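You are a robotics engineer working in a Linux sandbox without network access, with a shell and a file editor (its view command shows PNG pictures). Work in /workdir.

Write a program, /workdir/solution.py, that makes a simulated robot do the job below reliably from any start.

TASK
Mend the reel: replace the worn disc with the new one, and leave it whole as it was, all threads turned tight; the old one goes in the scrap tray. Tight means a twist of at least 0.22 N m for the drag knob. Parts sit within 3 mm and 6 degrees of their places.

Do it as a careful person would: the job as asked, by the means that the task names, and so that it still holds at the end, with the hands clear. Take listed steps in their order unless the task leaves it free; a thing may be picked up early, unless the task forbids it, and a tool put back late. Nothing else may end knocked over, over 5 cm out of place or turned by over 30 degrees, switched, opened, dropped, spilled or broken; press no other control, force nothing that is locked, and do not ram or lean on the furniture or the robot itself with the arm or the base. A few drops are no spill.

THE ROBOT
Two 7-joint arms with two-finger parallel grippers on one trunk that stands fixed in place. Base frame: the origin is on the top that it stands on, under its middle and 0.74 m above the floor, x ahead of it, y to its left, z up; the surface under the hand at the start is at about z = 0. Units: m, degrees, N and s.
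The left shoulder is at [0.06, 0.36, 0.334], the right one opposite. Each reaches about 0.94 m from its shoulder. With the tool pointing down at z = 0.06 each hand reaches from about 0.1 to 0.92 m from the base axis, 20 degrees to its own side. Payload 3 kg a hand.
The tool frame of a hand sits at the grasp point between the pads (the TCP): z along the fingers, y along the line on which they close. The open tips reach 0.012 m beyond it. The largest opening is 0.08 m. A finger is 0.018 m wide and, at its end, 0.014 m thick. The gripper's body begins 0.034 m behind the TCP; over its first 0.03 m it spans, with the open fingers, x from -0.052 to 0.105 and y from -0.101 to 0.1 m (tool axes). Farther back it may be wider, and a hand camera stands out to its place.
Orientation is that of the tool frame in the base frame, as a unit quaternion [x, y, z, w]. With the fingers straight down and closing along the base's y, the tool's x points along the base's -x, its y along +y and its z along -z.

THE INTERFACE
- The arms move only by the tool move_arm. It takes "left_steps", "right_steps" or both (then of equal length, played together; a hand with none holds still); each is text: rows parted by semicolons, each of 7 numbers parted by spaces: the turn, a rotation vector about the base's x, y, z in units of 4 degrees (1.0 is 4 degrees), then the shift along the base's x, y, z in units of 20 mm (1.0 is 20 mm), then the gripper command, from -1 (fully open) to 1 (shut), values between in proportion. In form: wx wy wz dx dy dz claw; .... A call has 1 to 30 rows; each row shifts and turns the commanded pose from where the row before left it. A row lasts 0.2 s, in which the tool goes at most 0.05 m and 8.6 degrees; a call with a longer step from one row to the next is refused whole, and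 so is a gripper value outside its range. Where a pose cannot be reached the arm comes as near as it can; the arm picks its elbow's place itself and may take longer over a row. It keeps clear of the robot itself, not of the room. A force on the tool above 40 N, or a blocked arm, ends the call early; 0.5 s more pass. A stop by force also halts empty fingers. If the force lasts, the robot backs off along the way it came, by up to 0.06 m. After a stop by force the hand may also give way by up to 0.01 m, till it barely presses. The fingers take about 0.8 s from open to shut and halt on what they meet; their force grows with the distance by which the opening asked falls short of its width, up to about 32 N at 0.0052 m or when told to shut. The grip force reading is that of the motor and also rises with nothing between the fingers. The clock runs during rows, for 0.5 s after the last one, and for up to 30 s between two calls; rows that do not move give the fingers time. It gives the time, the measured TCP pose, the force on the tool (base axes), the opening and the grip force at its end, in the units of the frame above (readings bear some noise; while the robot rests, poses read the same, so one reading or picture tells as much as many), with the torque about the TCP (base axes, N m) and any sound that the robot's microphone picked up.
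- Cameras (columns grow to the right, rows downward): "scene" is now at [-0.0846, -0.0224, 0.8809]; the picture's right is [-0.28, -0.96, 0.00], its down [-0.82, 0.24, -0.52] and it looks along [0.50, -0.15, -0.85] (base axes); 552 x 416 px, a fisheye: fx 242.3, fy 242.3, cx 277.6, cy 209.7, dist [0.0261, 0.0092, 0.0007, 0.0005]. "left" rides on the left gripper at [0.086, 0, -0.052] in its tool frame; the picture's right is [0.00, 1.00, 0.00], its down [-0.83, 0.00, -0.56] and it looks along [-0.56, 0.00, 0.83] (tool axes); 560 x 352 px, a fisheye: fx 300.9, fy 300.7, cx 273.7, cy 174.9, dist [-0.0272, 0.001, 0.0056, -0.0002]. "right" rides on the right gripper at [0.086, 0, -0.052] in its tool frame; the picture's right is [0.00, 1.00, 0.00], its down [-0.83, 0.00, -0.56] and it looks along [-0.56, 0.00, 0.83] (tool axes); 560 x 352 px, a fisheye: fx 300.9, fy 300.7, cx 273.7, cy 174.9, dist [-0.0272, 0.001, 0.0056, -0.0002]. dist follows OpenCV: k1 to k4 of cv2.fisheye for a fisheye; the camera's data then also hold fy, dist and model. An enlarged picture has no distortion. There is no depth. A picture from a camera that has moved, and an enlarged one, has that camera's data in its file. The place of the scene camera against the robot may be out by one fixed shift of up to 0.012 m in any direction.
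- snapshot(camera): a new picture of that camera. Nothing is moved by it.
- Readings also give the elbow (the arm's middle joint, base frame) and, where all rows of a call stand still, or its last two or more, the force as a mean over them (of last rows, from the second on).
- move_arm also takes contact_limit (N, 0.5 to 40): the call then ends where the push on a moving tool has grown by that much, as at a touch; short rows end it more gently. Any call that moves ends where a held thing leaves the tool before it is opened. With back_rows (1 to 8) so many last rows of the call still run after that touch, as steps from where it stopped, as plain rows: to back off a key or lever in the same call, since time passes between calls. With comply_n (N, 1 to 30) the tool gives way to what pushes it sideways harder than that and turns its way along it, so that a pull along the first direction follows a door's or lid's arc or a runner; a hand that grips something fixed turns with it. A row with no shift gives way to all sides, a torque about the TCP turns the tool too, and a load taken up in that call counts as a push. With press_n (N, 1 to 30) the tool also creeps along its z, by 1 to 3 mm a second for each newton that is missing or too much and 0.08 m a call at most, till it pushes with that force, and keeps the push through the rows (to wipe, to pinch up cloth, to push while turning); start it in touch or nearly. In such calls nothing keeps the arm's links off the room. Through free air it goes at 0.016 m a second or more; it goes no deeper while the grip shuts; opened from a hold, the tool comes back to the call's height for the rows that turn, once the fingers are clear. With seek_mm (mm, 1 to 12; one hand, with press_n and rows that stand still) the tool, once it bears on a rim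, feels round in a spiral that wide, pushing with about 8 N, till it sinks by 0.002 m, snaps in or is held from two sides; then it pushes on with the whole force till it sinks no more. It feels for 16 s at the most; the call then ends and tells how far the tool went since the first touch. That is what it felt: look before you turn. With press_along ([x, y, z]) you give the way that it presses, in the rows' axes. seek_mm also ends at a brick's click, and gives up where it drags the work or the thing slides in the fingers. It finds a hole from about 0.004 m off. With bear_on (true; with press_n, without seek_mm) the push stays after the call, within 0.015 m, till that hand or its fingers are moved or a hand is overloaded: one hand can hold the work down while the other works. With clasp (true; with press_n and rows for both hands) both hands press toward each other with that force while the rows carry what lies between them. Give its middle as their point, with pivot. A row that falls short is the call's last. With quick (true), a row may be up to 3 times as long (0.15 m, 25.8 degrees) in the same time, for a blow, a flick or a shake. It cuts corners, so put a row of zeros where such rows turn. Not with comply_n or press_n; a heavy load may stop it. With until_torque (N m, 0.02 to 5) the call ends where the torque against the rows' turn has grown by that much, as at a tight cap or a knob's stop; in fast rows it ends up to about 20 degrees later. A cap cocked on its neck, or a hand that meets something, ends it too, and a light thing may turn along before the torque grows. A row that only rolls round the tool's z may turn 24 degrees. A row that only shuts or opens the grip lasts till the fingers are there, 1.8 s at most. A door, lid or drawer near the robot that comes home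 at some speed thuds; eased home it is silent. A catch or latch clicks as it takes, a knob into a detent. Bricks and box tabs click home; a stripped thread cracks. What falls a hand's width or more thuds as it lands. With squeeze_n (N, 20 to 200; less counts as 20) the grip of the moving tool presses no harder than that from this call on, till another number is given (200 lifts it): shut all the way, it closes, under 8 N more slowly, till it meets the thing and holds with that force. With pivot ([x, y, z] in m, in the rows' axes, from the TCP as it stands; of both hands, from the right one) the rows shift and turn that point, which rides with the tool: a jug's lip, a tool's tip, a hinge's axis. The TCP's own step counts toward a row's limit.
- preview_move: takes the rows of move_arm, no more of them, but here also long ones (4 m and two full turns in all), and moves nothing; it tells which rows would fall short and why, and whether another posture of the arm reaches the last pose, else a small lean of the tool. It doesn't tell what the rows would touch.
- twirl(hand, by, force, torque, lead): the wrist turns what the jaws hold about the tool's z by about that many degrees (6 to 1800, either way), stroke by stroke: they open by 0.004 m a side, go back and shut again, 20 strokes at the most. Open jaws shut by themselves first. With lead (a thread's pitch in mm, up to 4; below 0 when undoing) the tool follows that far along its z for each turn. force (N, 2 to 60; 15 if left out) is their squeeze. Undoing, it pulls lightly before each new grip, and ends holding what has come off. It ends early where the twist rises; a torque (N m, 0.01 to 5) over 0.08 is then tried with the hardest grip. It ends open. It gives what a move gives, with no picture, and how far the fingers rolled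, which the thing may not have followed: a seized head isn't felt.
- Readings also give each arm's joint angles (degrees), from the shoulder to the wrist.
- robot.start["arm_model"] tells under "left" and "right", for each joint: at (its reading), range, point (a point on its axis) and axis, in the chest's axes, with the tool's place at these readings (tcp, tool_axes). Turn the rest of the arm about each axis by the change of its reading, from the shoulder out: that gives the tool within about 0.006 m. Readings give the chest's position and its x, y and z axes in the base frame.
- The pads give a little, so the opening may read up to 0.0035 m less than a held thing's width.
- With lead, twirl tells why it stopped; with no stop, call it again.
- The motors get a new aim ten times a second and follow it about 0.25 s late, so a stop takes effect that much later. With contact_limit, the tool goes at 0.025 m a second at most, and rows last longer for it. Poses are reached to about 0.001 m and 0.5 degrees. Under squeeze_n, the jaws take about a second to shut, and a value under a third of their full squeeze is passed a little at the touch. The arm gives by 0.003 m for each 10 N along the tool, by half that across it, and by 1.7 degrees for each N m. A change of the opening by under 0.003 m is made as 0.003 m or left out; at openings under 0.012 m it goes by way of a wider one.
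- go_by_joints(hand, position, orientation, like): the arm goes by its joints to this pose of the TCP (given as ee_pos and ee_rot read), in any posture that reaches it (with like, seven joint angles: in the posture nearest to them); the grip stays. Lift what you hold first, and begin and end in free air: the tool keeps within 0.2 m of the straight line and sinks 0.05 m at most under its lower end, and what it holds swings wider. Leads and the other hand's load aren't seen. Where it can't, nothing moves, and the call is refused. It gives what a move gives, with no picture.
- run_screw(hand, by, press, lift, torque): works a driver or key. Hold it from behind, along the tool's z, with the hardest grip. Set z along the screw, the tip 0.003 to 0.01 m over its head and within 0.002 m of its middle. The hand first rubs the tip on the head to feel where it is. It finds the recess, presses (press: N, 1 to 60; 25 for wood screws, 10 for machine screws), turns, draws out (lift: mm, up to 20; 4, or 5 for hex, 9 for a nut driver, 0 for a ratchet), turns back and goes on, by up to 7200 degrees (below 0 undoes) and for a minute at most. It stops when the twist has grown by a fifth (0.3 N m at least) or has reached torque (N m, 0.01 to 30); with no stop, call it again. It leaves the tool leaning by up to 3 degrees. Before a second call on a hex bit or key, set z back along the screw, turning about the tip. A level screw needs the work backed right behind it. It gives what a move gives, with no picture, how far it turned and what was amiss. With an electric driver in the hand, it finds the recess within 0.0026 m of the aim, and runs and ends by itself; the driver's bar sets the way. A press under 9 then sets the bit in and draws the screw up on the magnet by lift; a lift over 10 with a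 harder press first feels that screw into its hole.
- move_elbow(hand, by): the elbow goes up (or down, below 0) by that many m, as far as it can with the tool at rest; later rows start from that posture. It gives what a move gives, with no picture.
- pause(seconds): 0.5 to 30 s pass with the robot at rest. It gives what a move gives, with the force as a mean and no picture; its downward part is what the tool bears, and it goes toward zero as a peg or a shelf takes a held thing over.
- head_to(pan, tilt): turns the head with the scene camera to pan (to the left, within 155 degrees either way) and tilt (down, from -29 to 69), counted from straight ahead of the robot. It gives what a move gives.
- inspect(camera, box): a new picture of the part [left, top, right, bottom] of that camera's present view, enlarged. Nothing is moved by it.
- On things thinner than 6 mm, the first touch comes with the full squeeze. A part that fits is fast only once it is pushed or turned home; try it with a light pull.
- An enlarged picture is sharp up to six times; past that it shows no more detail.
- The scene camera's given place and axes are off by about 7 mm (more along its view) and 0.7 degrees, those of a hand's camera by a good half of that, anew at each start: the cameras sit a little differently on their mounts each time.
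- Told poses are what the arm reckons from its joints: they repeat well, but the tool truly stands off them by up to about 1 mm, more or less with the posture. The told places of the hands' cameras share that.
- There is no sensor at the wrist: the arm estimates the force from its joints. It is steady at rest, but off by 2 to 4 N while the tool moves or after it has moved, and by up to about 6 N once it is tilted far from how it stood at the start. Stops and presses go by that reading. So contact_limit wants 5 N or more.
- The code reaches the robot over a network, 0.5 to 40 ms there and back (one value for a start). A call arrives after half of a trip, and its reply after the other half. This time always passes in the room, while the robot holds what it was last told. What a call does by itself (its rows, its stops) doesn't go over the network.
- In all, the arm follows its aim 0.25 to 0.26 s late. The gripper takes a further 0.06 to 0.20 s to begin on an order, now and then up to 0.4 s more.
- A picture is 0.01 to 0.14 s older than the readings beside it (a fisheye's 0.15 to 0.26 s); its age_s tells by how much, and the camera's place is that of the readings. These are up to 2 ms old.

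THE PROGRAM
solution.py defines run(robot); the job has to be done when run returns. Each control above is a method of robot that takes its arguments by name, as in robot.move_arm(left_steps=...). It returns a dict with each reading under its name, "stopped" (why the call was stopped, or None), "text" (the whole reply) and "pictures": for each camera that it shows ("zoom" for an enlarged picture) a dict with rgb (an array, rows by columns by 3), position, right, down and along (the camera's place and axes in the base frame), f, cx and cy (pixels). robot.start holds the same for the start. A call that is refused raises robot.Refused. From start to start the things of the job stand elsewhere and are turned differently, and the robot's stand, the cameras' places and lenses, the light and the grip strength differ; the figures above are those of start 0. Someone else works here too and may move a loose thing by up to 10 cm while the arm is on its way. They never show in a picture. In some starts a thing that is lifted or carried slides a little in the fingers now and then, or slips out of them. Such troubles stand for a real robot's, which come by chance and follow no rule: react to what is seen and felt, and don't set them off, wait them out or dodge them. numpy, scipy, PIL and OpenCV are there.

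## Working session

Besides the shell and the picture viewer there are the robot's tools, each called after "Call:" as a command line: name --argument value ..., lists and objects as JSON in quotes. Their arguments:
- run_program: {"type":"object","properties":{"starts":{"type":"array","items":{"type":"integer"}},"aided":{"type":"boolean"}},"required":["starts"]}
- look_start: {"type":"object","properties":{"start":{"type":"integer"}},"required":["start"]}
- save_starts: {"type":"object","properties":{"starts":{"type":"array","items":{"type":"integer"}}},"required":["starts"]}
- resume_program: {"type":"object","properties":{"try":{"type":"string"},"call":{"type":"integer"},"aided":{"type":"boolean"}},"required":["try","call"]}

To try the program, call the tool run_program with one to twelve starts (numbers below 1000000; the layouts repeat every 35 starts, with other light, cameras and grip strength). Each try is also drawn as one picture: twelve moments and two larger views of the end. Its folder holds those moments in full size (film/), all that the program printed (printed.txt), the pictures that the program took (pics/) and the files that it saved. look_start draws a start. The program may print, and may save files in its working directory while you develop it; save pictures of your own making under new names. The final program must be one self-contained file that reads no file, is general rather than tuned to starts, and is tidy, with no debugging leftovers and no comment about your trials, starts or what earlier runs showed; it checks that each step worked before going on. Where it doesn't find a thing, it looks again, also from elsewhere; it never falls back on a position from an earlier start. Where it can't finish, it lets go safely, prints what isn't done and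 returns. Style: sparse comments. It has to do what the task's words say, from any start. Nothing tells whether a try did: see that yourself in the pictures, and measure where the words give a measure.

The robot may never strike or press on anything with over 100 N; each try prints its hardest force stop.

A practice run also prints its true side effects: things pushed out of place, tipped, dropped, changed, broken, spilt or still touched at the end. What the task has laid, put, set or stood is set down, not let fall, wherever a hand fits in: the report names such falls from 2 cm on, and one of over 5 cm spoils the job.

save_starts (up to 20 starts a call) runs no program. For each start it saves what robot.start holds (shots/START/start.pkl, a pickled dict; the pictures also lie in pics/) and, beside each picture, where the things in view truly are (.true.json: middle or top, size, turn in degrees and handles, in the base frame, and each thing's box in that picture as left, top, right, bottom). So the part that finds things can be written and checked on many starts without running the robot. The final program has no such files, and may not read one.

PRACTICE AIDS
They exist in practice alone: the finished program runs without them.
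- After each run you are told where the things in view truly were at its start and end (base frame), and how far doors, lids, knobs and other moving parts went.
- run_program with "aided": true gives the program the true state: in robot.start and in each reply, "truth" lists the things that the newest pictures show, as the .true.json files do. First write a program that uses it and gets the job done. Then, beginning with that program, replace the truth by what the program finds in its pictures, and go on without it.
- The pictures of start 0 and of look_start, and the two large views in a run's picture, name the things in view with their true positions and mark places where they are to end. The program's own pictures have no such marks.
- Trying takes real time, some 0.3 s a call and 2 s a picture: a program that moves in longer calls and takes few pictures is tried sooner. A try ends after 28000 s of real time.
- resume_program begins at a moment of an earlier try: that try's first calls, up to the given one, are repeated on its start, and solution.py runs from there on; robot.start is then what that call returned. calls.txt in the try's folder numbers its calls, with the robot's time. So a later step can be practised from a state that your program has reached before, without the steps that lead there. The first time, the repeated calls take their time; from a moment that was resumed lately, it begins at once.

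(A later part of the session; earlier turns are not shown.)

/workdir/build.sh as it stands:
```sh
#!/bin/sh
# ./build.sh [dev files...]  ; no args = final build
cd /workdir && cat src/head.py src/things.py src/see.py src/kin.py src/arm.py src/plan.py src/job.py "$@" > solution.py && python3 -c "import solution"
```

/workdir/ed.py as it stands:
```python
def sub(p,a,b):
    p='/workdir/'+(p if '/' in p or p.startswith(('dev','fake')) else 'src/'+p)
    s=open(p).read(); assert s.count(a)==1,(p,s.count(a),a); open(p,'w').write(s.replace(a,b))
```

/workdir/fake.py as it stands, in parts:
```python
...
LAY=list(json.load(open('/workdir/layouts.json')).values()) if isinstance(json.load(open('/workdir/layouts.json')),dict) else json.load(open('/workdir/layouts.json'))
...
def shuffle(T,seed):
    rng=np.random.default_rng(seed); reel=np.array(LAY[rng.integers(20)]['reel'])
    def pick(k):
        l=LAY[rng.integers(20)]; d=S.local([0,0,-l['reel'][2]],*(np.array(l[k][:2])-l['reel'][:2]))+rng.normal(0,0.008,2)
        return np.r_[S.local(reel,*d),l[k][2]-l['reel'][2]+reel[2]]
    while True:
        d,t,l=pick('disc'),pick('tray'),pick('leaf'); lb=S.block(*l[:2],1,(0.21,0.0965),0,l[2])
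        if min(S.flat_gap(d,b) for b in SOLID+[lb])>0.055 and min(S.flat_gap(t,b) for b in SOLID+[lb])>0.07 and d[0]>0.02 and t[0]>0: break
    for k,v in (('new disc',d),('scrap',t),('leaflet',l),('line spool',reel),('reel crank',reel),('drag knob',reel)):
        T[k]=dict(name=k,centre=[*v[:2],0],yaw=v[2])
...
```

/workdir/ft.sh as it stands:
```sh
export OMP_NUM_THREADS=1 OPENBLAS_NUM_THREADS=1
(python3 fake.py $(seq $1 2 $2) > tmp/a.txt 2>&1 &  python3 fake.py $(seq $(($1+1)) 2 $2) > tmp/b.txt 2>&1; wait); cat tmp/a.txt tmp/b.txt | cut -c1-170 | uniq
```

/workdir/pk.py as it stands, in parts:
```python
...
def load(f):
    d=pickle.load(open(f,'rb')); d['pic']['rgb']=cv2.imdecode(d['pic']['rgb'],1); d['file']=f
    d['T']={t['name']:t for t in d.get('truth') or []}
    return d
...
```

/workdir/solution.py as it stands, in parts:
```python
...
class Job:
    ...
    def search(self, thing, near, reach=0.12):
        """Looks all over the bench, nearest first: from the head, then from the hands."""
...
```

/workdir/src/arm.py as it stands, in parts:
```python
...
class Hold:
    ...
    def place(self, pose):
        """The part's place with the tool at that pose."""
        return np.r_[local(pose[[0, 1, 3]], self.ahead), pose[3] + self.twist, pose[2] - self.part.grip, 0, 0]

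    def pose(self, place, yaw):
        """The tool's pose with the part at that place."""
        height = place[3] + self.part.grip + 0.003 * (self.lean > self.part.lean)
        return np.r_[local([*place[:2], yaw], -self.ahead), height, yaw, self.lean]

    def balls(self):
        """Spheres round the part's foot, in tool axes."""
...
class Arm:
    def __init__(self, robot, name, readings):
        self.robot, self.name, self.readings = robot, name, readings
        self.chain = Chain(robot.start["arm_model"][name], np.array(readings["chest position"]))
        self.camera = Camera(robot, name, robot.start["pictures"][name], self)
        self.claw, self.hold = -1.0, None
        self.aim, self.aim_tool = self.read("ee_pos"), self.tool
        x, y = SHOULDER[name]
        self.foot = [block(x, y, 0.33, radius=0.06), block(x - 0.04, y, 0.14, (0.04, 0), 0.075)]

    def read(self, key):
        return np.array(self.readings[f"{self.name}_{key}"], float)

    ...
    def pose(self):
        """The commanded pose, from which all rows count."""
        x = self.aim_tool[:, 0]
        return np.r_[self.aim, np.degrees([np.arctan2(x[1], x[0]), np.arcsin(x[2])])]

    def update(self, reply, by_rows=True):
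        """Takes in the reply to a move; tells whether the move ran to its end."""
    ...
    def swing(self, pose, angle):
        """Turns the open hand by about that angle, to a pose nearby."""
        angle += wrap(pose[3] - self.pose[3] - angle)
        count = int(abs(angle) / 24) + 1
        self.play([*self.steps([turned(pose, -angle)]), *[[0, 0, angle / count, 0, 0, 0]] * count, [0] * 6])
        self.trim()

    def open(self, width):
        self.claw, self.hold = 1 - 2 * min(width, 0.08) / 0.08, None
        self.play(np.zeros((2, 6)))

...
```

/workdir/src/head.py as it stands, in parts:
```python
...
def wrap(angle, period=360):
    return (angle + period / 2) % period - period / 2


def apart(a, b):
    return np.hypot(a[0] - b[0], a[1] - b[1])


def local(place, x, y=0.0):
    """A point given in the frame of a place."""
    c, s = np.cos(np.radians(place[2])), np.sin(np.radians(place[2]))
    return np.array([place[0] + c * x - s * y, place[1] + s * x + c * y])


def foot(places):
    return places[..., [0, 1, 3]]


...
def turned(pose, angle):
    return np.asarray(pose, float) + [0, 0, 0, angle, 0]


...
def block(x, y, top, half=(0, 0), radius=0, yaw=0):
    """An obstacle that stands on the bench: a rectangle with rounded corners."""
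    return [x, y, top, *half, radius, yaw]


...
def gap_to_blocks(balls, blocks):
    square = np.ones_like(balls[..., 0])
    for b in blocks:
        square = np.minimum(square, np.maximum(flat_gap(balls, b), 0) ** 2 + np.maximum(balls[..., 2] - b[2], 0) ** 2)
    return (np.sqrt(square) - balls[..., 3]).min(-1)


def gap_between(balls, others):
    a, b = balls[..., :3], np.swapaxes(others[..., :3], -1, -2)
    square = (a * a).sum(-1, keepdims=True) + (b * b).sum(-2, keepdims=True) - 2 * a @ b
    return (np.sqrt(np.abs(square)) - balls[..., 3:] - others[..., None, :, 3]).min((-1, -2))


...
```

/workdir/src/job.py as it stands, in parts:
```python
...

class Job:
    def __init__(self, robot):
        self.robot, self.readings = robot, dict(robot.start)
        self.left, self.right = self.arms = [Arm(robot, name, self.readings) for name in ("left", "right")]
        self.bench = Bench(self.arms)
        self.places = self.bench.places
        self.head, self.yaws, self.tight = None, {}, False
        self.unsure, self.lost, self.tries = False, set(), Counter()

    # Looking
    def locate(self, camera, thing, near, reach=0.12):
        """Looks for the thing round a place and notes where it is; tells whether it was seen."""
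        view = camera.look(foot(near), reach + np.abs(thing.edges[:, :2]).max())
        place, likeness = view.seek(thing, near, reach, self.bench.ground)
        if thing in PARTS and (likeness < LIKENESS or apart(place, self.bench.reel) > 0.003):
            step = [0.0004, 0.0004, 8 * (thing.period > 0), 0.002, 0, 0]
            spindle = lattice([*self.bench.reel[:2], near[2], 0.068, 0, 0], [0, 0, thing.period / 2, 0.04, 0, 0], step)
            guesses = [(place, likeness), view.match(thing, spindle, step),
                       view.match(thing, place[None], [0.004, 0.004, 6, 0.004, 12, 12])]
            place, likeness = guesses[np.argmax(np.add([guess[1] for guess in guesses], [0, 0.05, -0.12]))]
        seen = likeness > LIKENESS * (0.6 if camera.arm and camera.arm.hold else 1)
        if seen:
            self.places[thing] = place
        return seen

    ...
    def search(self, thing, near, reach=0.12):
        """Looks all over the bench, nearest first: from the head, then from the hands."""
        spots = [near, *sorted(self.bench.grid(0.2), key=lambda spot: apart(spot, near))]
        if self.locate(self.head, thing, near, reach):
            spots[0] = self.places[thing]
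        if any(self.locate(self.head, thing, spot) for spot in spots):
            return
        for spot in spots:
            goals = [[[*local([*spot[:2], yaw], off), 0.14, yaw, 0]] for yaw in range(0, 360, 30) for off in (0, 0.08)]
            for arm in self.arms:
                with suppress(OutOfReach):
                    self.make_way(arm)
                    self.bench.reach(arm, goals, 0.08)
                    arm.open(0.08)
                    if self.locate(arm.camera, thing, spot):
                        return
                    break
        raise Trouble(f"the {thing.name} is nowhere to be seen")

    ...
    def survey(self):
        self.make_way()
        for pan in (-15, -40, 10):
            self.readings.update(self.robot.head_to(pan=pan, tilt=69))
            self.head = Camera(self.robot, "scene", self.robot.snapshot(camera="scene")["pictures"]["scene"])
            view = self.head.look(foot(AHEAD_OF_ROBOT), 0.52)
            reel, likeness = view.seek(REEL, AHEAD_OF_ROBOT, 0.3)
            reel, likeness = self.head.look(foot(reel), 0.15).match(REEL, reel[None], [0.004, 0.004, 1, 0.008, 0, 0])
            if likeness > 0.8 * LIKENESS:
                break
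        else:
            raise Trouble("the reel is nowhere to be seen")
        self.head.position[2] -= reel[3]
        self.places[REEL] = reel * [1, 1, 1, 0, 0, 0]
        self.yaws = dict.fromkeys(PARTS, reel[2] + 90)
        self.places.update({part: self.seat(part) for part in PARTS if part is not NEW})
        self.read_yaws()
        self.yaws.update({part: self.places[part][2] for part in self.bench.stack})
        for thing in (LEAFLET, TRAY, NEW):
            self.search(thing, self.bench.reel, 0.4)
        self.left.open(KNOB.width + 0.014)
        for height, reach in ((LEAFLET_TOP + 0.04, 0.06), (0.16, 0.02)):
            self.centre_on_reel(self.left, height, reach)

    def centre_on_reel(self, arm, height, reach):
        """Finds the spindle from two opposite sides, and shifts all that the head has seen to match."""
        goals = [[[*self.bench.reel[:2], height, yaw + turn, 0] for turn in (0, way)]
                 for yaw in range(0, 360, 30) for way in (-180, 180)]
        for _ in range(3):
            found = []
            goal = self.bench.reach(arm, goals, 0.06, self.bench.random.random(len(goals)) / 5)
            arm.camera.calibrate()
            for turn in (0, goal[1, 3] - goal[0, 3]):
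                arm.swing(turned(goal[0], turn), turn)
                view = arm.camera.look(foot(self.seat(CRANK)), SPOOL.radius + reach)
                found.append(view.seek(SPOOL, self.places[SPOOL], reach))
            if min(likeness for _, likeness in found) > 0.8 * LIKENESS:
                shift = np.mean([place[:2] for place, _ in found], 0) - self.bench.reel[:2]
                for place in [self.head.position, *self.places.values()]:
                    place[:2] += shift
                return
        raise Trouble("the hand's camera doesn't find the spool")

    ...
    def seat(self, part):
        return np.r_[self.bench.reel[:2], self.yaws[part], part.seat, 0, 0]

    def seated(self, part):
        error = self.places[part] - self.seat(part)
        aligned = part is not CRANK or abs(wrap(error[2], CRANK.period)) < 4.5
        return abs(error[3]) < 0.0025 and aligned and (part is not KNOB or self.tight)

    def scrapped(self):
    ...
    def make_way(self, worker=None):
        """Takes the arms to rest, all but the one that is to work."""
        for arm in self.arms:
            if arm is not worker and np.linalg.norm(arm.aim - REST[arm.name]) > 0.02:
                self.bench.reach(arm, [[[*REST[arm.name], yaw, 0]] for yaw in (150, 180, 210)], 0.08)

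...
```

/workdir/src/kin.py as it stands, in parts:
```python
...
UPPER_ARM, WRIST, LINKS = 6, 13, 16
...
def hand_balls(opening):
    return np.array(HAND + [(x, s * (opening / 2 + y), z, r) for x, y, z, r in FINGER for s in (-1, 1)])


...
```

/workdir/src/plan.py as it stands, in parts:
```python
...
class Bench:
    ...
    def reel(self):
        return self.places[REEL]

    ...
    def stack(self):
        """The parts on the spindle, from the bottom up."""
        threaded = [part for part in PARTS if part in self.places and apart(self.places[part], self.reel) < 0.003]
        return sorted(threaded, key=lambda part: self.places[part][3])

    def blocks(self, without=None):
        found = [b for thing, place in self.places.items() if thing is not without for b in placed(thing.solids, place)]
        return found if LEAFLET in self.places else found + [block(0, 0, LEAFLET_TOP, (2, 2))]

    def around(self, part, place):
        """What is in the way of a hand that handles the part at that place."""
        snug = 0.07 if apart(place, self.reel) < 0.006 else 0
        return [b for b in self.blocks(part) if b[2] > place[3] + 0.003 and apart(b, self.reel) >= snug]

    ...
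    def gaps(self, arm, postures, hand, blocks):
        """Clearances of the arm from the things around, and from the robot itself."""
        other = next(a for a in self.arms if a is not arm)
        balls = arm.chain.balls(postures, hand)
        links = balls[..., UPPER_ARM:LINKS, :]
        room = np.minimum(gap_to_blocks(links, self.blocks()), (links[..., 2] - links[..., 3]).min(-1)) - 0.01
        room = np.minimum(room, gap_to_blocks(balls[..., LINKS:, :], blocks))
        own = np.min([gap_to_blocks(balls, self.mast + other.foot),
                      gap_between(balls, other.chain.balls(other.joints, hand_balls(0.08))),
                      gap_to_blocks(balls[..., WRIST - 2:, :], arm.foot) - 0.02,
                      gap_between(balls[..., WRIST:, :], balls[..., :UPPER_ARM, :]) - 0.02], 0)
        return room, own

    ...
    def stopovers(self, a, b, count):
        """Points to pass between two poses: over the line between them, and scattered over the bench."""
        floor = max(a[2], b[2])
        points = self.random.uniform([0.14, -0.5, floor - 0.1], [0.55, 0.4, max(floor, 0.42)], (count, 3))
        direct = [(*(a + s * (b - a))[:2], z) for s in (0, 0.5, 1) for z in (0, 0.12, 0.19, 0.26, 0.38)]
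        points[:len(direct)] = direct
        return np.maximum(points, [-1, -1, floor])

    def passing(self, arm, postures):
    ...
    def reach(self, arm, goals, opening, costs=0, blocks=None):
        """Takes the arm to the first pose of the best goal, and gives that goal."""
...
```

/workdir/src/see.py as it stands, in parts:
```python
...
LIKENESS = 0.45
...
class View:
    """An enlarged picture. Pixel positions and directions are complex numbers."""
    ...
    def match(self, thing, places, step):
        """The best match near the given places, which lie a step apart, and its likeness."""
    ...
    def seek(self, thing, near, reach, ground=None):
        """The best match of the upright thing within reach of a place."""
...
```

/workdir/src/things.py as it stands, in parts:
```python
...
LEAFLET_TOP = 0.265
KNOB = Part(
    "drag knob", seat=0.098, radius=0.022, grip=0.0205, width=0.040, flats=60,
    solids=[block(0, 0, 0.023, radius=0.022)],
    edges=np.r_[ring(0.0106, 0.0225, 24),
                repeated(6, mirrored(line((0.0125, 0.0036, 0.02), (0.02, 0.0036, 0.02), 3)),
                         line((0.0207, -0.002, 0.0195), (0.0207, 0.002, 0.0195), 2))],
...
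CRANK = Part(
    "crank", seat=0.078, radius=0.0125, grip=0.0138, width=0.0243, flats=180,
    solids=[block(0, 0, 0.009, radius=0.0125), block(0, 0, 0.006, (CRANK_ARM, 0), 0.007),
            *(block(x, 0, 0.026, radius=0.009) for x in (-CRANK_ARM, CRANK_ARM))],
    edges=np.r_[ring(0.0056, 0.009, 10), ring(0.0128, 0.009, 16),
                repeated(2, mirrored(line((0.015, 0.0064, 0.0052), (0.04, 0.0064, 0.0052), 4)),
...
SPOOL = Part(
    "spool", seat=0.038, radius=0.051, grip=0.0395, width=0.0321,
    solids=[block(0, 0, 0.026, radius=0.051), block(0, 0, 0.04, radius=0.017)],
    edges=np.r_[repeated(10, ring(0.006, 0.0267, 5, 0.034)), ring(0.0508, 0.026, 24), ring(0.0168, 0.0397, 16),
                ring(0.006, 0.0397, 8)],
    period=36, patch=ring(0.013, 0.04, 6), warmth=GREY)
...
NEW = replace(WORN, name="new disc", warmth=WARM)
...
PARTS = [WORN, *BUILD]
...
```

```bash
cd /workdir && python3 - <<'E'
from ed import sub
sub('arm.py','block(x - 0.04, y, 0.14, (0.04, 0), 0.075)]','block(x - 0.04, y, 0.165, (0.04, 0), 0.1)]')
sub('plan.py','''        own = np.min([gap_to_blocks(balls, self.mast + other.foot),
                      gap_between(balls, other.chain.balls(other.joints, hand_balls(0.08))),
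                      gap_to_blocks(balls[..., WRIST - 2:, :], arm.foot) - 0.02,
''','''        own = np.min([gap_to_blocks(balls, self.mast) - 0.005,
                      gap_to_blocks(balls, other.foot) - 0.02,
                      gap_between(balls, other.chain.balls(other.joints, hand_balls(0.08))) - 0.025,
                      gap_to_blocks(balls[..., WRIST - 2:, :], arm.foot) - 0.01,
''')
sub('plan.py','''        threaded = [part for part in PARTS if part in self.places and apart(self.places[part], self.reel) < 0.003]
''','''        threaded = [part for part in PARTS if part in self.places and self.on_spindle(self.places[part])]
''')
sub('plan.py','''    def blocks(self, without=None):''','''    def on_spindle(self, place):
        return apart(place, self.reel) < 0.0045

    def blocks(self, without=None):''')
sub('plan.py','snug = 0.07 if apart(place, self.reel) < 0.006 else 0','snug = 0.07 if self.on_spindle(place) else 0')
sub('job.py','''        if thing in PARTS and (likeness < LIKENESS or apart(place, self.bench.reel) > 0.003):''','''        if thing in PARTS and (likeness < LIKENESS or not self.bench.on_spindle(place)):''')
sub('job.py','''            place, likeness = guesses[np.argmax(np.add([guess[1] for guess in guesses], [0, 0.05, -0.12]))]
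''','''            place, likeness = guesses[np.argmax(np.add([guess[1] for guess in guesses], [0, 0.05, -0.12]))]
            place[3] = max(place[3], NEW.seat * self.bench.on_spindle(place))
''')
sub('job.py','''            goals = [[[*local([*spot[:2], yaw], off), 0.14, yaw, 0]] for yaw in range(0, 360, 30) for off in (0, 0.08)]
            for arm in self.arms:
                with suppress(OutOfReach):
                    self.make_way(arm)
                    self.bench.reach(arm, goals, 0.08)
''','''            for arm in self.arms:
                with suppress(OutOfReach):
                    self.make_way(arm)
                    self.bench.reach(arm, lookouts(spot, 0.14), 0.08)
''')
sub('job.py','''class Job:
''','''def lookouts(place, height):
    """Goals from which a hand's camera sees the place."""
    return [[[*local([*place[:2], yaw], aside), height, yaw, 0]] for yaw in range(0, 360, 30) for aside in (0, 0.08)]


class Job:
''')
sub('job.py','''        for height, reach in ((LEAFLET_TOP + 0.04, 0.06), (0.16, 0.02)):
            self.centre_on_reel(self.left, height, reach)

    def centre_on_reel(self, arm, height, reach):
        """Finds the spindle from two opposite sides, and shifts all that the head has seen to match."""
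        goals = [[[*self.bench.reel[:2], height, yaw + turn, 0] for turn in (0, way)]
                 for yaw in range(0, 360, 30) for way in (-180, 180)]
''','''        self.centre_on_reel(self.left, lookouts(self.bench.reel, LEAFLET_TOP + 0.04), 0.06)
        both_sides = [[[*self.bench.reel[:2], 0.16, yaw + turn, 0] for turn in (0, way)]
                      for yaw in range(0, 360, 30) for way in (-180, 180)]
        self.centre_on_reel(self.left, both_sides, 0.02)

    def centre_on_reel(self, arm, goals, reach):
        """Finds the spindle from the poses of a goal, and shifts all that the head has seen to match."""
''')
sub('job.py','''            for turn in (0, goal[1, 3] - goal[0, 3]):
                arm.swing(turned(goal[0], turn), turn)
''','''            for pose in goal:
                arm.swing(pose, pose[3] - goal[0, 3])
''')
sub('job.py','''        aligned = part is not CRANK or abs(wrap(error[2], CRANK.period)) < 4.5
        return abs(error[3]) < 0.0025 and aligned and (part is not KNOB or self.tight)
''','''        yaw_counts = part is CRANK or part is SPOOL is self.bench.stack[-1]
        turned_off = yaw_counts and abs(wrap(error[2], part.period)) > 4.5 and self.tries[self.fit, part] < 4
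        return abs(error[3]) < 0.0025 and not turned_off and (part is not KNOB or self.tight)
''')
E
sed -n 80,140p fake.py; python3 -c "
import json;L=json.load(open('layouts.json'));L=list(L.values()) if isinstance(L,dict) else L
from collections import Counter
print(Counter(tuple(l['reel']) for l in L))"
```

```text
    return r
@hook(S.Bench,'ways')
def _(orig,s,arm,*a):
    r=orig(s,arm,*a); S.Log.it.note('ways',[round(float(c),2) for c,_ in r]); return r
S.print=lambda *a,**k:None
if __name__=='__main__':
    @hook(S.Bench,'reach')
    def _(orig,s,arm,goals,opening,costs=0,blocks=None):
        try: return orig(s,arm,goals,opening,costs,blocks)
        except S.OutOfReach:
            import traceback
            r=s.rank(arm,goals,opening,costs,blocks or s.blocks())
            events.append(f"{arm.name[0]}:{[f.name for f in traceback.extract_stack()][-3]}:{len(r)}"); S.Log.it.note('FAIL',events[-1])
            if len(events)>6: draw(s,'map.png'); raise S.Trouble('many')
            raise
    @hook(S.Arm,'grip')
    def _(orig,s,part,*a): F.width=part.width; orig(s,part,*a)
    S.Arm.set_down=lambda s,h:(s.move(S.raised(s.pose,h-s.aim[2]),0.002,contact_limit=6),0)[1]
    S.Arm.tug=lambda s:s.hold is None
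    S.Camera.calibrate=lambda s:None
    S.Job.read_yaws=lambda s:None
    S.Job.tighten=lambda s,arm,end:arm.roll(-200,12)
    def locate(s,camera,thing,near,reach=0):
        B=s.bench
        if camera and sys._getframe(3).f_code.co_name in('pick','scrap') and thing not in B.stack and not (thing is S.TRAY and not camera.arm.hold) and rng.random()<0.2 and thing not in moved:
            rad=getattr(thing,'radius',0.065)
            for _ in range(50):
                a=rng.random()*7; p=near[:2]+rng.uniform(0.04,0.1)*np.array([np.cos(a),np.sin(a)])
                if min(S.flat_gap(p,b) for b in B.blocks(thing)+SOLID)>rad+0.01+0.04*(thing is S.CRANK):
                    s.places[thing]=np.r_[p,near[2:]]; moved.append(thing); S.Log.it.note('MOVED',thing.name,p); break
        return True
    S.Job.locate=locate
    def survey(s):
        s.make_way(); T={t['name']:t for t in F.start['truth']}
        true=lambda n,d=0:np.array([*T[n].get('centre',T[n].get('top'))[:2],T[n]['yaw']+d,0,0,0.])
        s.places[S.REEL]=true('line spool',90); l=true('leaflet',90); l[:2]=S.local(l,-0.0965)
        s.yaws=dict.fromkeys(S.PARTS,true('line spool')[2]); s.places.update({p:s.seat(p) for p in S.PARTS})
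        s.places.update({S.LEAFLET:l,S.TRAY:true('scrap'),S.NEW:true('new disc')}); s.left.open(0.054)
        for h in (0.305,0.16):
            g=s.bench.reach(s.left,[[[*s.bench.reel[:2],h,y+t,0] for t in (0,w)] for y in range(0,360,30) for w in (-180,180)],0.06)
            s.left.swing(g[1],g[1,3]-g[0,3])
    S.Job.survey=survey
    for n in sys.argv[1:]:
        rng=np.random.default_rng(int(n)); moved=[]; events=[]; WAYS.clear()
        os.makedirs(f'/workdir/tmp/f{n}',exist_ok=True); os.chdir(f'/workdir/tmp/f{n}')
        t=time.time(); F=Fake(n); J=S.Job(S.Log(F)); e='ok'
        try: J.work()
        except (S.Trouble,S.Mishap) as x: e=x
        print(n,e,round(time.time()-t),round(F.st['time_s']),'gbj',F.nj,F.njl,f'carry {F.carry:.1f} top {F.top:.2f}',' '.join(events[:8]),flush=True)
Counter({(0.297, -0.127, -45.0): 4, (0.226, -0.057, -45.0): 4, (0.32, -0.2, -90.0): 3, (0.22, -0.1, -90.0): 3, (0.22, -0.15, -90.0): 1, (0.17, -0.05, -90.0): 1, (0.27, -0.05, -90.0): 1, (0.27, -0.15, -90.0): 1, (0.226, -0.127, -45.0): 1, (0.17, -0.15, -90.0): 1})
```

```bash
cd /workdir && python3 - <<'E'
from ed import sub
sub('job.py','part is CRANK or part is SPOOL is self.bench.stack[-1]','part is CRANK or (part is SPOOL and part is self.bench.stack[-1])')
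s=open('fake.py').read()
s=s.replace("        for h in (0.305,0.16):\n","        s.bench.reach(s.left,S.lookouts(s.bench.reel,0.305),0.06)\n        for h in (0.16,):\n")
s=s.replace("reel=np.array(LAY[rng.integers(20)]['reel'])\n","reel=np.array(LAY[rng.integers(20)]['reel'])\n    if seed>=100: reel=np.array([(.17,-.2,-90),(.17,-.1,-90),(.22,-.2,-90),(.191,-.092,-45),(.156,-.127,-45),(.12,-.1,-90),(.32,-.05,-90),(.226,-.198,-45)][seed%8])\n")
open('fake.py','w').write(s)
E
./build.sh dev.py
timeout 570 sh ft.sh 10 19
```

```text
10 ok 72 432 gbj 0 0 carry 2.9 top 0.17 
12 ok 77 451 gbj 0 0 carry 3.4 top 0.22 
14 ok 83 423 gbj 0 0 carry 2.6 top 0.17 
16 ok 92 433 gbj 0 0 carry 3.0 top 0.17 
18 ok 78 438 gbj 0 0 carry 3.6 top 0.17 
11 ok 81 440 gbj 0 0 carry 2.6 top 0.18 
13 ok 84 416 gbj 0 0 carry 3.0 top 0.17 
15 ok 90 430 gbj 1 0 carry 2.4 top 0.17 
17 ok 111 469 gbj 0 0 carry 3.0 top 0.17 r:make_way:8 r:make_way:8
19 ok 66 450 gbj 0 0 carry 2.7 top 0.17 
```

```bash
cd /workdir && grep -n -B14 -m1 FAIL tmp/f17/log.txt | cut -c1-150 | uniq -f1; grep -B60 -m1 FAIL tmp/f17/log.txt | grep -E 'mo r|go r|RANK|MOVED' | cut -c1-200 | tail -8;  grep -A60 -m2 FAIL tmp/f17/log.txt | grep -E 'mo r|go r' | cut -c1-100 | head -5; nohup sh ft.sh 104 119 > tmp/odd.txt 2>&1 &
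```

```text
135-#77 mo r 11r contact=12 t219 [0.0052 0.1854 0.0685] [111.0 35] F[0.0 -0.1 0.0] Tz0.0 o0.057999999999999996 g0 
136->> STEP ('fit' 'new disc')
137->> ways []
149:>> FAIL r:make_way:8
#70 mo r* 22r contact=12 t192 [0.2289 -0.0598 0.1455] [135.0 35] F[0.0 -0.1 0.0] Tz0.0 o0.053 g30 
>> RANK 315 [0.01 0.19 111.0] 0.04+2.29 [0.01 0.19 121.0] 0.00+2.87 [0.01 0.19 111.0] 0.04+3.05 [-0.01 0.2 -249.0] 0.07+3.19 [0.02 0.2 -229.0] 0.09+3.55
#72 mo r* 30r t199 [0.2659 0.0237 0.1455] [-68.2 35] F[0.0 -0.1 0.0] Tz0.0 o0.053 g30 
#73 mo r* 30r t205 [0.2007 0.0641 0.1424] [111.0 35] F[0.0 -0.1 0.0] Tz0.0 o0.053 g30 
#74 mo r* 22r t210 [0.0052 0.1854 0.0685] [111.0 35] F[0.0 -0.1 0.0] Tz0.0 o0.053 g30 
#75 mo r* 26r contact=6 t216 [0.0052 0.1854 0.0205] [111.0 35] F[0.0 -0.1 0.0] Tz0.0 o0.053 g30 
#76 mo r 2r t217 [0.0052 0.1854 0.0205] [111.0 35] F[0.0 -0.1 0.0] Tz0.0 o0.057999999999999996 g0 
#77 mo r 11r contact=12 t219 [0.0052 0.1854 0.0685] [111.0 35] F[0.0 -0.1 0.0] Tz0.0 o0.057999999999999996 g0 
#78 mo r 2r t220 [0.0052 0.1854 0.0685] [111.0 35] F[0.0 -0.1 0.0] Tz0.0 o0.067 g0 
#80 mo r 30r t227 [0.4173 -0.0593 0.1515] [-58.3 35] F[0.0 -0.1 0.0] Tz0.0 o0.067 g0 
#81 mo r 19r t231 [0.3936 -0.1392 0.0645] [-154.0 35] F[0.0 -0.1 0.0] Tz0.0 o0.067 g0 
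#82 mo r 2r t232 [0.3936 -0.1392 0.0645] [-154.0 35] F[0.0 -0.1 0.0] Tz0.0 o0.067 g0 
#84 mo r 16r t236 [0.4068 -0.174 0.0645] [-79.0 35] F[0.0 -0.1 0.0] Tz0.0 o0.067 g0 
```

```bash
cd /workdir && pkill -f fake.py; python3 - <<'E'
from ed import sub
sub('plan.py','''        floor = max(a[2], b[2])
        points = self.random.uniform([0.14, -0.5, floor - 0.1], [0.55, 0.4, max(floor, 0.42)], (count, 3))
        direct = [(*(a + s * (b - a))[:2], z) for s in (0, 0.5, 1) for z in (0, 0.12, 0.19, 0.26, 0.38)]
        points[:len(direct)] = direct
        return np.maximum(points, [-1, -1, floor])
''','''        low, high = sorted((a[2], b[2]))
        points = self.random.uniform([0.14, -0.5, low - 0.1], [0.55, 0.4, max(high, 0.42)], (count, 3))
        points[:, 2] = np.maximum(points[:, 2], self.random.choice([low, high], count))
        direct = [(*(a + s * (b - a))[:2], max(z, high)) for s in (0, 0.5, 1) for z in (0, 0.12, 0.19, 0.26, 0.38)]
        points[:len(direct)] = direct
        return points
''')
E
./build.sh dev.py; timeout 300 sh ft.sh 16 17;  nohup sh ft.sh 104 119 > tmp/odd.txt 2>&1 & sleep 5; cd /workdir; ./build.sh; wc -l solution.py
```

```text
16 ok 91 466 gbj 0 0 carry 3.0 top 0.19 
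17 ok 79 453 gbj 0 0 carry 2.9 top 0.17 
1267 solution.py
```

Call:
run_program --starts '[54,87,115]'

```text
start 54: the program ran to its end; ended at 593 s after 353 calls; force stops 0; side effects: none; picture: runs/023_start54/film.png
truly, at the start (base frame, m): new disc middle [0.288, -0.399, 0.005], turned 5.0 degrees; line spool middle [0.17, -0.15, 0.058], turned -90.0 degrees; reel crank middle [0.17, -0.15, 0.091], turned -90.0 degrees; brass collar middle [0.17, -0.15, 0.092], turned -90.0 degrees; drag knob middle [0.17, -0.15, 0.109], turned -90.0 degrees; scrap top [0.149, 0.125, 0.004], turned -58.0 degrees; leaflet middle [0.46, -0.066, 0.133], turned -89.0 degrees
truly, at the end (base frame, m): new disc middle [0.288, -0.399, 0.005], turned 5.0 degrees; line spool middle [0.3, -0.032, 0.02], turned 61.0 degrees; reel crank middle [0.281, -0.29, 0.013], turned -135.0 degrees; brass collar middle [0.201, -0.011, 0.005], turned -70.0 degrees; drag knob middle [0.299, -0.131, 0.012], turned 44.0 degrees; worn disc middle [0.15, 0.126, 0.009], turned -168.0 degrees; scrap top [0.149, 0.125, 0.004], turned -58.0 degrees
Setback: the new disc is not where it was.
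Setback: no hand gets at the new disc.
Setback: no hand gets at the new disc.
Setback: no hand gets at the new disc.
Setback: no hand gets at the new disc.
Setback: no hand gets at the new disc.
Setback: no hand gets at the new disc.
Setback: no hand gets at the new disc.
Setback: no hand gets at the new disc.
Setback: no hand gets at the new disc.
Setback: no hand gets at the new disc.
Stopped, as the new disc doesn't get where it should. Not done: fitting the new disc, fitting the spool, fitting the crank, fitting the brass collar, fitting the drag knob.

start 87: the program ran to its end; ended at 891 s after 366 calls; force stops 0; side effects: none; picture: runs/023_start87/film.png
truly, at the start (base frame, m): new disc middle [0.39, -0.141, 0.005], turned -154.0 degrees; line spool middle [0.226, -0.057, 0.058], turned -45.0 degrees; reel crank middle [0.226, -0.057, 0.091], turned -45.0 degrees; drag knob middle [0.226, -0.057, 0.109], turned -45.0 degrees; scrap top [0.005, 0.197, 0.004], turned -9.0 degrees; leaflet middle [0.407, 0.137, 0.133], turned -34.0 degrees
truly, at the end (base frame, m): new disc middle [0.226, -0.056, 0.033], turned -60.0 degrees; line spool middle [0.226, -0.057, 0.058], turned -45.0 degrees; reel crank middle [0.227, -0.057, 0.091], turned -45.0 degrees; brass collar middle [0.227, -0.056, 0.092], turned 25.0 degrees; drag knob middle [0.226, -0.057, 0.109], turned 172.0 degrees; worn disc middle [0.003, 0.187, 0.009], turned -15.0 degrees; scrap top [0.005, 0.197, 0.004], turned -9.0 degrees
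Setback: the right arm was held up.
Setback: the new disc left the fingers.
The new disc is in, the drag knob is tight and the worn disc lies in the scrap tray.

start 115: the program ran to its end; ended at 942 s after 743 calls; force stops 0; side effects: none; picture: runs/023_start115/film.png
truly, at the start (base frame, m): new disc middle [0.319, -0.186, 0.005], turned 179.0 degrees; line spool middle [0.226, -0.057, 0.058], turned -45.0 degrees; reel crank middle [0.226, -0.057, 0.091], turned -45.0 degrees; brass collar middle [0.226, -0.057, 0.092], turned -45.0 degrees; drag knob middle [0.226, -0.057, 0.109], turned -45.0 degrees; scrap top [0.024, 0.165, 0.004], turned -76.0 degrees; leaflet middle [0.413, 0.13, 0.133], turned -46.0 degrees
truly, at the end (base frame, m): new disc middle [0.226, -0.056, 0.033], turned 128.0 degrees; line spool middle [0.226, -0.057, 0.058], turned -48.0 degrees; reel crank middle [0.226, -0.057, 0.091], turned -45.0 degrees; brass collar middle [0.226, -0.057, 0.092], turned 17.0 degrees; drag knob middle [0.226, -0.057, 0.109], turned 127.0 degrees; worn disc middle [0.026, 0.166, 0.009], turned 1.0 degrees; scrap top [0.024, 0.165, 0.004], turned -76.0 degrees
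Setback: the right arm was held up.
The new disc is in, the drag knob is tight and the worn disc lies in the scrap tray.
```

```bash
cd /workdir; cat tmp/odd.txt tmp/a.txt tmp/b.txt | sort -u | cut -c1-170
```

```text
104 the left arm finds no clear way 7 26 gbj 0 0 carry 0.0 top 0.00 l:survey:0
105 ok 73 445 gbj 1 0 carry 2.9 top 0.21 
106 many 46 245 gbj 0 0 carry 1.7 top 0.17 l:pick:0 l:pick:0 r:pick:0 r:pick:0 l:pick:0 l:pick:0 r:pick:0
107 ok 73 457 gbj 0 0 carry 2.9 top 0.17 
108 ok 62 465 gbj 5 2 carry 4.8 top 0.39 r:pick:0 r:pick:0
109 many 12 61 gbj 1 0 carry 0.0 top 0.00 l:pick:0 l:pick:0 r:pick:0 r:pick:0 l:pick:0 l:pick:0 r:pick:0
110 ok 85 439 gbj 0 0 carry 2.6 top 0.17 
111 many 41 262 gbj 0 0 carry 2.8 top 0.38 l:pick:0 l:pick:0 r:pick:0 r:pick:0 l:pick:0 l:pick:0 r:pick:0
112 the left arm finds no clear way 6 25 gbj 0 0 carry 0.0 top 0.00 l:survey:0
113 ok 90 436 gbj 1 0 carry 3.0 top 0.18 
114 many 48 245 gbj 0 0 carry 1.7 top 0.17 l:pick:0 l:pick:0 r:pick:0 r:pick:0 l:pick:0 l:pick:0 r:pick:0
115 ok 99 426 gbj 1 0 carry 2.6 top 0.17 
116 ok 92 454 gbj 2 0 carry 3.7 top 0.32 r:pick:0 r:pick:0
117 many 13 60 gbj 1 0 carry 0.0 top 0.00 l:pick:0 l:pick:0 r:pick:0 r:pick:0 l:pick:0 l:pick:0 r:pick:0
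118 many 94 397 gbj 0 0 carry 2.3 top 0.19 l:pick:0 l:pick:0 r:pick:0 r:pick:0 l:pick:0 l:pick:0 r:pick:0
119 ok 88 517 gbj 0 0 carry 3.0 top 0.17 l:pick:0 l:pick:0
```

```bash
cd /workdir && ls runs/023_start54 runs/023_start54/pics | head -30 | paste -s; cat mont.py | head -20; grep -n inspect runs/023_start54/calls.txt | sed -n 28,50p | cut -c1-100 | paste - -
```

```text
runs/023_start54:	calls.txt	film	film.png	pics	printed.txt	solution.py		runs/023_start54/pics:	000_left.json	000_left.png	000_right.json	000_right.png	000_scene.json	000_scene.png	009_scene.json	009_scene.png	010_zoom.json	010_zoom.png	011_zoom.json	011_zoom.png	012_zoom.json	012_zoom.png	013_zoom.json	013_zoom.png	014_zoom.json	014_zoom.png	015_zoom.json	015_zoom.png	016_zoom.json
import sys
from PIL import Image, ImageDraw
def mont(files,out,cols=3,scale=1.0,label=True):
    ims=[Image.open(f).convert('RGB') if isinstance(f,str) else Image.fromarray(f) for f in files]
    ims=[i.resize((int(i.width*scale),int(i.height*scale)),Image.LANCZOS) for i in ims]
    w=max(i.width for i in ims);h=max(i.height for i in ims)
    rows=(len(ims)+cols-1)//cols
    M=Image.new('RGB',(w*cols,h*rows))
    for k,i in enumerate(ims):
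        M.paste(i,(w*(k%cols),h*(k//cols)))
        if label and isinstance(files[k],str):
            ImageDraw.Draw(M).text((w*(k%cols)+3,h*(k//cols)+3),files[k].replace('runs/','').replace('pics/','').replace('.png',''),fill=(255,255,0))
    M.save(out)
if __name__=='__main__':
    mont(sys.argv[4:],sys.argv[1],int(sys.argv[2]),float(sys.argv[3]))
61:61 98.0 s inspect	62:62 98.2 s inspect
63:63 98.6 s inspect	66:66 107.0 s inspect
67:67 107.2 s inspect	68:68 107.4 s inspect
69:69 107.8 s inspect	70:70 108.1 s inspect
71:71 108.5 s inspect	72:72 108.8 s inspect
73:73 109.2 s inspect	74:74 109.6 s inspect
75:75 110.0 s inspect	76:76 110.4 s inspect
77:77 110.8 s inspect	78:78 111.2 s inspect
79:79 111.6 s inspect	80:80 112.0 s inspect
81:81 112.5 s inspect	82:82 112.9 s inspect
83:83 113.4 s inspect	84:84 113.7 s inspect
89:89 127.0 s inspect	
```

```bash
cd /workdir && awk '{print $4}' runs/023_start54/calls.txt | uniq -c | awk '{n+=$1; if($2=="inspect" && $1>3) printf "%d-%d ", n-$1+1,n}'; echo; ls runs/023_start54/pics | grep png | tail -30 | paste -s; python3 - <<'E'
import json,glob,numpy as np
from mont import mont
out=[]
for f in sorted(glob.glob('runs/023_start54/pics/*zoom.json')):
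    j=json.load(open(f)); p=np.array(j['position']); d=np.array([.288,-.399,.005])-p
    x,y,z=[d@np.array(j[k]) for k in('right','down','along')]
    u,v=j['cx']+j['f']*x/z,j['cy']+j['f']*y/z
    if z>0 and 0<u<2*j['cx'] and 0<v<2*j['cy']: out.append((f[-13:-10],p.round(2).tolist()))
print(out)
E
```

```text
8-26 66-84 114-117 122-125 130-133 267-275 280-288 293-301 306-314 319-327 332-340 345-353 
354_zoom.png	355_zoom.png	356_zoom.png	362_zoom.png	363_zoom.png	364_zoom.png	365_zoom.png	366_zoom.png	367_zoom.png	368_zoom.png	369_zoom.png	370_zoom.png	375_zoom.png	376_zoom.png	377_zoom.png	378_zoom.png	379_zoom.png	380_zoom.png	381_zoom.png	382_zoom.png	383_zoom.png	388_zoom.png	389_zoom.png	390_zoom.png	391_zoom.png	392_zoom.png	393_zoom.png	394_zoom.png	395_zoom.png	396_zoom.png
[('010', [-0.1, -0.02, 0.87]), ('013', [-0.1, -0.02, 0.87]), ('014', [-0.1, -0.02, 0.87]), ('015', [-0.1, -0.02, 0.87]), ('017', [-0.1, -0.02, 0.87]), ('024', [-0.1, -0.02, 0.87]), ('052', [0.13, -0.07, 0.21]), ('081', [-0.1, -0.02, 0.87]), ('094', [-0.1, -0.02, 0.87]), ('097', [-0.1, -0.02, 0.87]), ('117', [0.48, -0.63, 0.19]), ('137', [-0.1, -0.02, 0.87]), ('146', [-0.1, -0.02, 0.87]), ('154', [-0.1, -0.02, 0.87]), ('231', [0.36, -0.07, 0.12]), ('250', [0.17, -0.06, 0.2]), ('260', [0.34, -0.23, 0.11]), ('309', [-0.1, -0.02, 0.87]), ('313', [-0.1, -0.02, 0.87]), ('315', [-0.1, -0.02, 0.87]), ('322', [-0.1, -0.02, 0.87]), ('326', [-0.1, -0.02, 0.87]), ('328', [-0.1, -0.02, 0.87]), ('335', [-0.1, -0.02, 0.87]), ('339', [-0.1, -0.02, 0.87]), ('341', [-0.1, -0.02, 0.87]), ('348', [-0.1, -0.02, 0.87]), ('352', [-0.1, -0.02, 0.87]), ('354', [-0.1, -0.02, 0.87]), ('362', [-0.1, -0.02, 0.87]), ('366', [-0.1, -0.02, 0.87]), ('368', [-0.1, -0.02, 0.87]), ('375', [-0.1, -0.02, 0.87]), ('379', [-0.1, -0.02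, 0.87]), ('381', [-0.1, -0.02, 0.87]), ('388', [-0.1, -0.02, 0.87]), ('392', [-0.1, -0.02, 0.87]), ('394', [-0.1, -0.02, 0.87])]
```

```bash
cd /workdir && P=runs/023_start54/pics; python3 -c "
from PIL import Image; print(Image.open('$P/017_zoom.png').size)"; python3 mont.py tmp/m.png 4 0.5 $P/010_zoom.png $P/024_zoom.png $P/117_zoom.png $P/137_zoom.png $P/309_zoom.png $P/313_zoom.png $P/260_zoom.png $P/028_zoom.png
```

```text
(552, 552)
```

View /workdir/tmp/m.png

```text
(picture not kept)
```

```bash
cd /workdir && cat > t_replay.py <<'E'
import json,glob,pickle,sys,numpy as np,solution as S
from PIL import Image
class R: start=pickle.load(open('shots/19/start.pkl','rb'))
job=S.Job(R)
job.places.update({S.REEL:np.array([.1815,-.1439,0,0,0,0]),S.LEAFLET:np.array([.3765,-.0615,1,0,0,0]),S.TRAY:np.array([.1615,.1321,-59,0,0,0])})
job.yaws=dict.fromkeys(S.PARTS,90); job.places.update({p:job.seat(p) for p in S.PARTS if p is not S.NEW})
class Cam:
    arm=None
    def look(s,*a): return s.v
for f in sorted(glob.glob('runs/023_start54/pics/*zoom.json')):
    n=int(f[-13:-10])
    if n<17 or n>160: continue
    j=json.load(open(f)); j['rgb']=np.array(Image.open(f[:-4]+'png').convert('RGB')); p=np.array(j['position']); A=np.array([j[k] for k in('right','down','along')]).T
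    c=Cam(); c.v=S.View(j,p,A); g=p-A[:,2]*p[2]/A[2,2]
    job.places.pop(S.NEW,None); near=np.array([*g[:2],0,0,0,0]); reach=.4 if n==17 else .12
    pl,l=c.v.seek(S.NEW,near,reach,job.bench.ground)
    if l>.33:
        ok=job.locate(c,S.NEW,near,reach); print(n,p.round(2),f'{l:.2f}',S.foot(pl).round(3),ok and job.places[S.NEW].round(3).tolist())
E
python3 t_replay.py
```

```text
17 [-0.1  -0.02  0.87] 0.37 [ 0.304 -0.393  0.   ] False
38 [ 0.35 -0.14  0.36] 0.36 [ 0.111 -0.217  0.   ] False
40 [ 0.35 -0.14  0.36] 0.37 [ 0.111 -0.217  0.   ] False
43 [ 0.35 -0.14  0.36] 0.36 [ 0.111 -0.217  0.   ] False
```

```bash
cd /workdir && sed -i 's/    if l>.33:/    if job.locate(c,S.NEW,near,reach):/; s/ok=job.locate(c,S.NEW,near,reach); //; s/ok and job/job/' t_replay.py && python3 t_replay.py; cp solution.py old/fallback_023.py; ./build.sh dev.py
```

```text
127 [ 0.28 -0.63  0.19] 0.15 [ 0.107 -0.453  0.   ] [0.098, -0.447, 8.542, 0.006, -24.729, -23.251]
```

Call:
run_program --starts '[54,87,115]' --aided true

```text
start 54: the program ran to its end; ended at 909 s after 425 calls; force stops 0; side effects: none; picture: runs/024_start54/film.png
truly, at the start (base frame, m): new disc middle [0.288, -0.399, 0.005], turned 5.0 degrees; line spool middle [0.17, -0.15, 0.058], turned -90.0 degrees; reel crank middle [0.17, -0.15, 0.091], turned -90.0 degrees; brass collar middle [0.17, -0.15, 0.092], turned -90.0 degrees; drag knob middle [0.17, -0.15, 0.109], turned -90.0 degrees; scrap top [0.149, 0.125, 0.004], turned -58.0 degrees; leaflet middle [0.46, -0.066, 0.133], turned -89.0 degrees
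truly, at the end (base frame, m): new disc middle [0.17, -0.15, 0.033], turned 44.0 degrees; line spool middle [0.17, -0.15, 0.058], turned 19.0 degrees; reel crank middle [0.171, -0.15, 0.091], turned -90.0 degrees; brass collar middle [0.17, -0.15, 0.092], turned -82.0 degrees; drag knob middle [0.17, -0.15, 0.109], turned 129.0 degrees; worn disc middle [0.151, 0.126, 0.009], turned -169.0 degrees; scrap top [0.149, 0.125, 0.004], turned -58.0 degrees
#63 Setback: the new disc is not where it was.
#88 Setback: the new disc is not where it was.
#124 Setback: the new disc is not where it was.
The new disc is in, the drag knob is tight and the worn disc lies in the scrap tray.
t 908.4 cpu 147

start 87: the program ran to its end; ended at 831 s after 345 calls; force stops 0; side effects: none; picture: runs/024_start87/film.png
truly, at the start (base frame, m): new disc middle [0.39, -0.141, 0.005], turned -154.0 degrees; line spool middle [0.226, -0.057, 0.058], turned -45.0 degrees; reel crank middle [0.226, -0.057, 0.091], turned -45.0 degrees; drag knob middle [0.226, -0.057, 0.109], turned -45.0 degrees; scrap top [0.005, 0.197, 0.004], turned -9.0 degrees; leaflet middle [0.407, 0.137, 0.133], turned -34.0 degrees
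truly, at the end (base frame, m): new disc middle [0.226, -0.056, 0.033], turned -82.0 degrees; line spool middle [0.226, -0.057, 0.058], turned -117.0 degrees; reel crank middle [0.227, -0.057, 0.091], turned -45.0 degrees; brass collar middle [0.226, -0.057, 0.092], turned -96.0 degrees; drag knob middle [0.226, -0.057, 0.109], turned 177.0 degrees; worn disc middle [0.002, 0.188, 0.009], turned -69.0 degrees; scrap top [0.005, 0.197, 0.004], turned -9.0 degrees
#130 Setback: the spool left the fingers.
The new disc is in, the drag knob is tight and the worn disc lies in the scrap tray.
t 830.0 cpu 108

start 115: the program ran to its end; ended at 875 s after 368 calls; force stops 0; side effects: none; picture: runs/024_start115/film.png
truly, at the start (base frame, m): new disc middle [0.319, -0.186, 0.005], turned 179.0 degrees; line spool middle [0.226, -0.057, 0.058], turned -45.0 degrees; reel crank middle [0.226, -0.057, 0.091], turned -45.0 degrees; brass collar middle [0.226, -0.057, 0.092], turned -45.0 degrees; drag knob middle [0.226, -0.057, 0.109], turned -45.0 degrees; scrap top [0.024, 0.165, 0.004], turned -76.0 degrees; leaflet middle [0.413, 0.13, 0.133], turned -46.0 degrees
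truly, at the end (base frame, m): new disc middle [0.226, -0.056, 0.033], turned 134.0 degrees; line spool middle [0.227, -0.057, 0.058], turned -43.0 degrees; reel crank middle [0.227, -0.057, 0.091], turned -45.0 degrees; brass collar middle [0.227, -0.057, 0.092], turned -37.0 degrees; drag knob middle [0.226, -0.057, 0.109], turned 110.0 degrees; worn disc middle [0.015, 0.163, 0.009], turned -170.0 degrees; scrap top [0.024, 0.165, 0.004], turned -76.0 degrees
#155 Setback: the right arm was held up.
#157 Setback: the worn disc left the fingers.
#181 Setback: the worn disc left the fingers.
The new disc is in, the drag knob is tight and the worn disc lies in the scrap tray.
t 874.0 cpu 123
```

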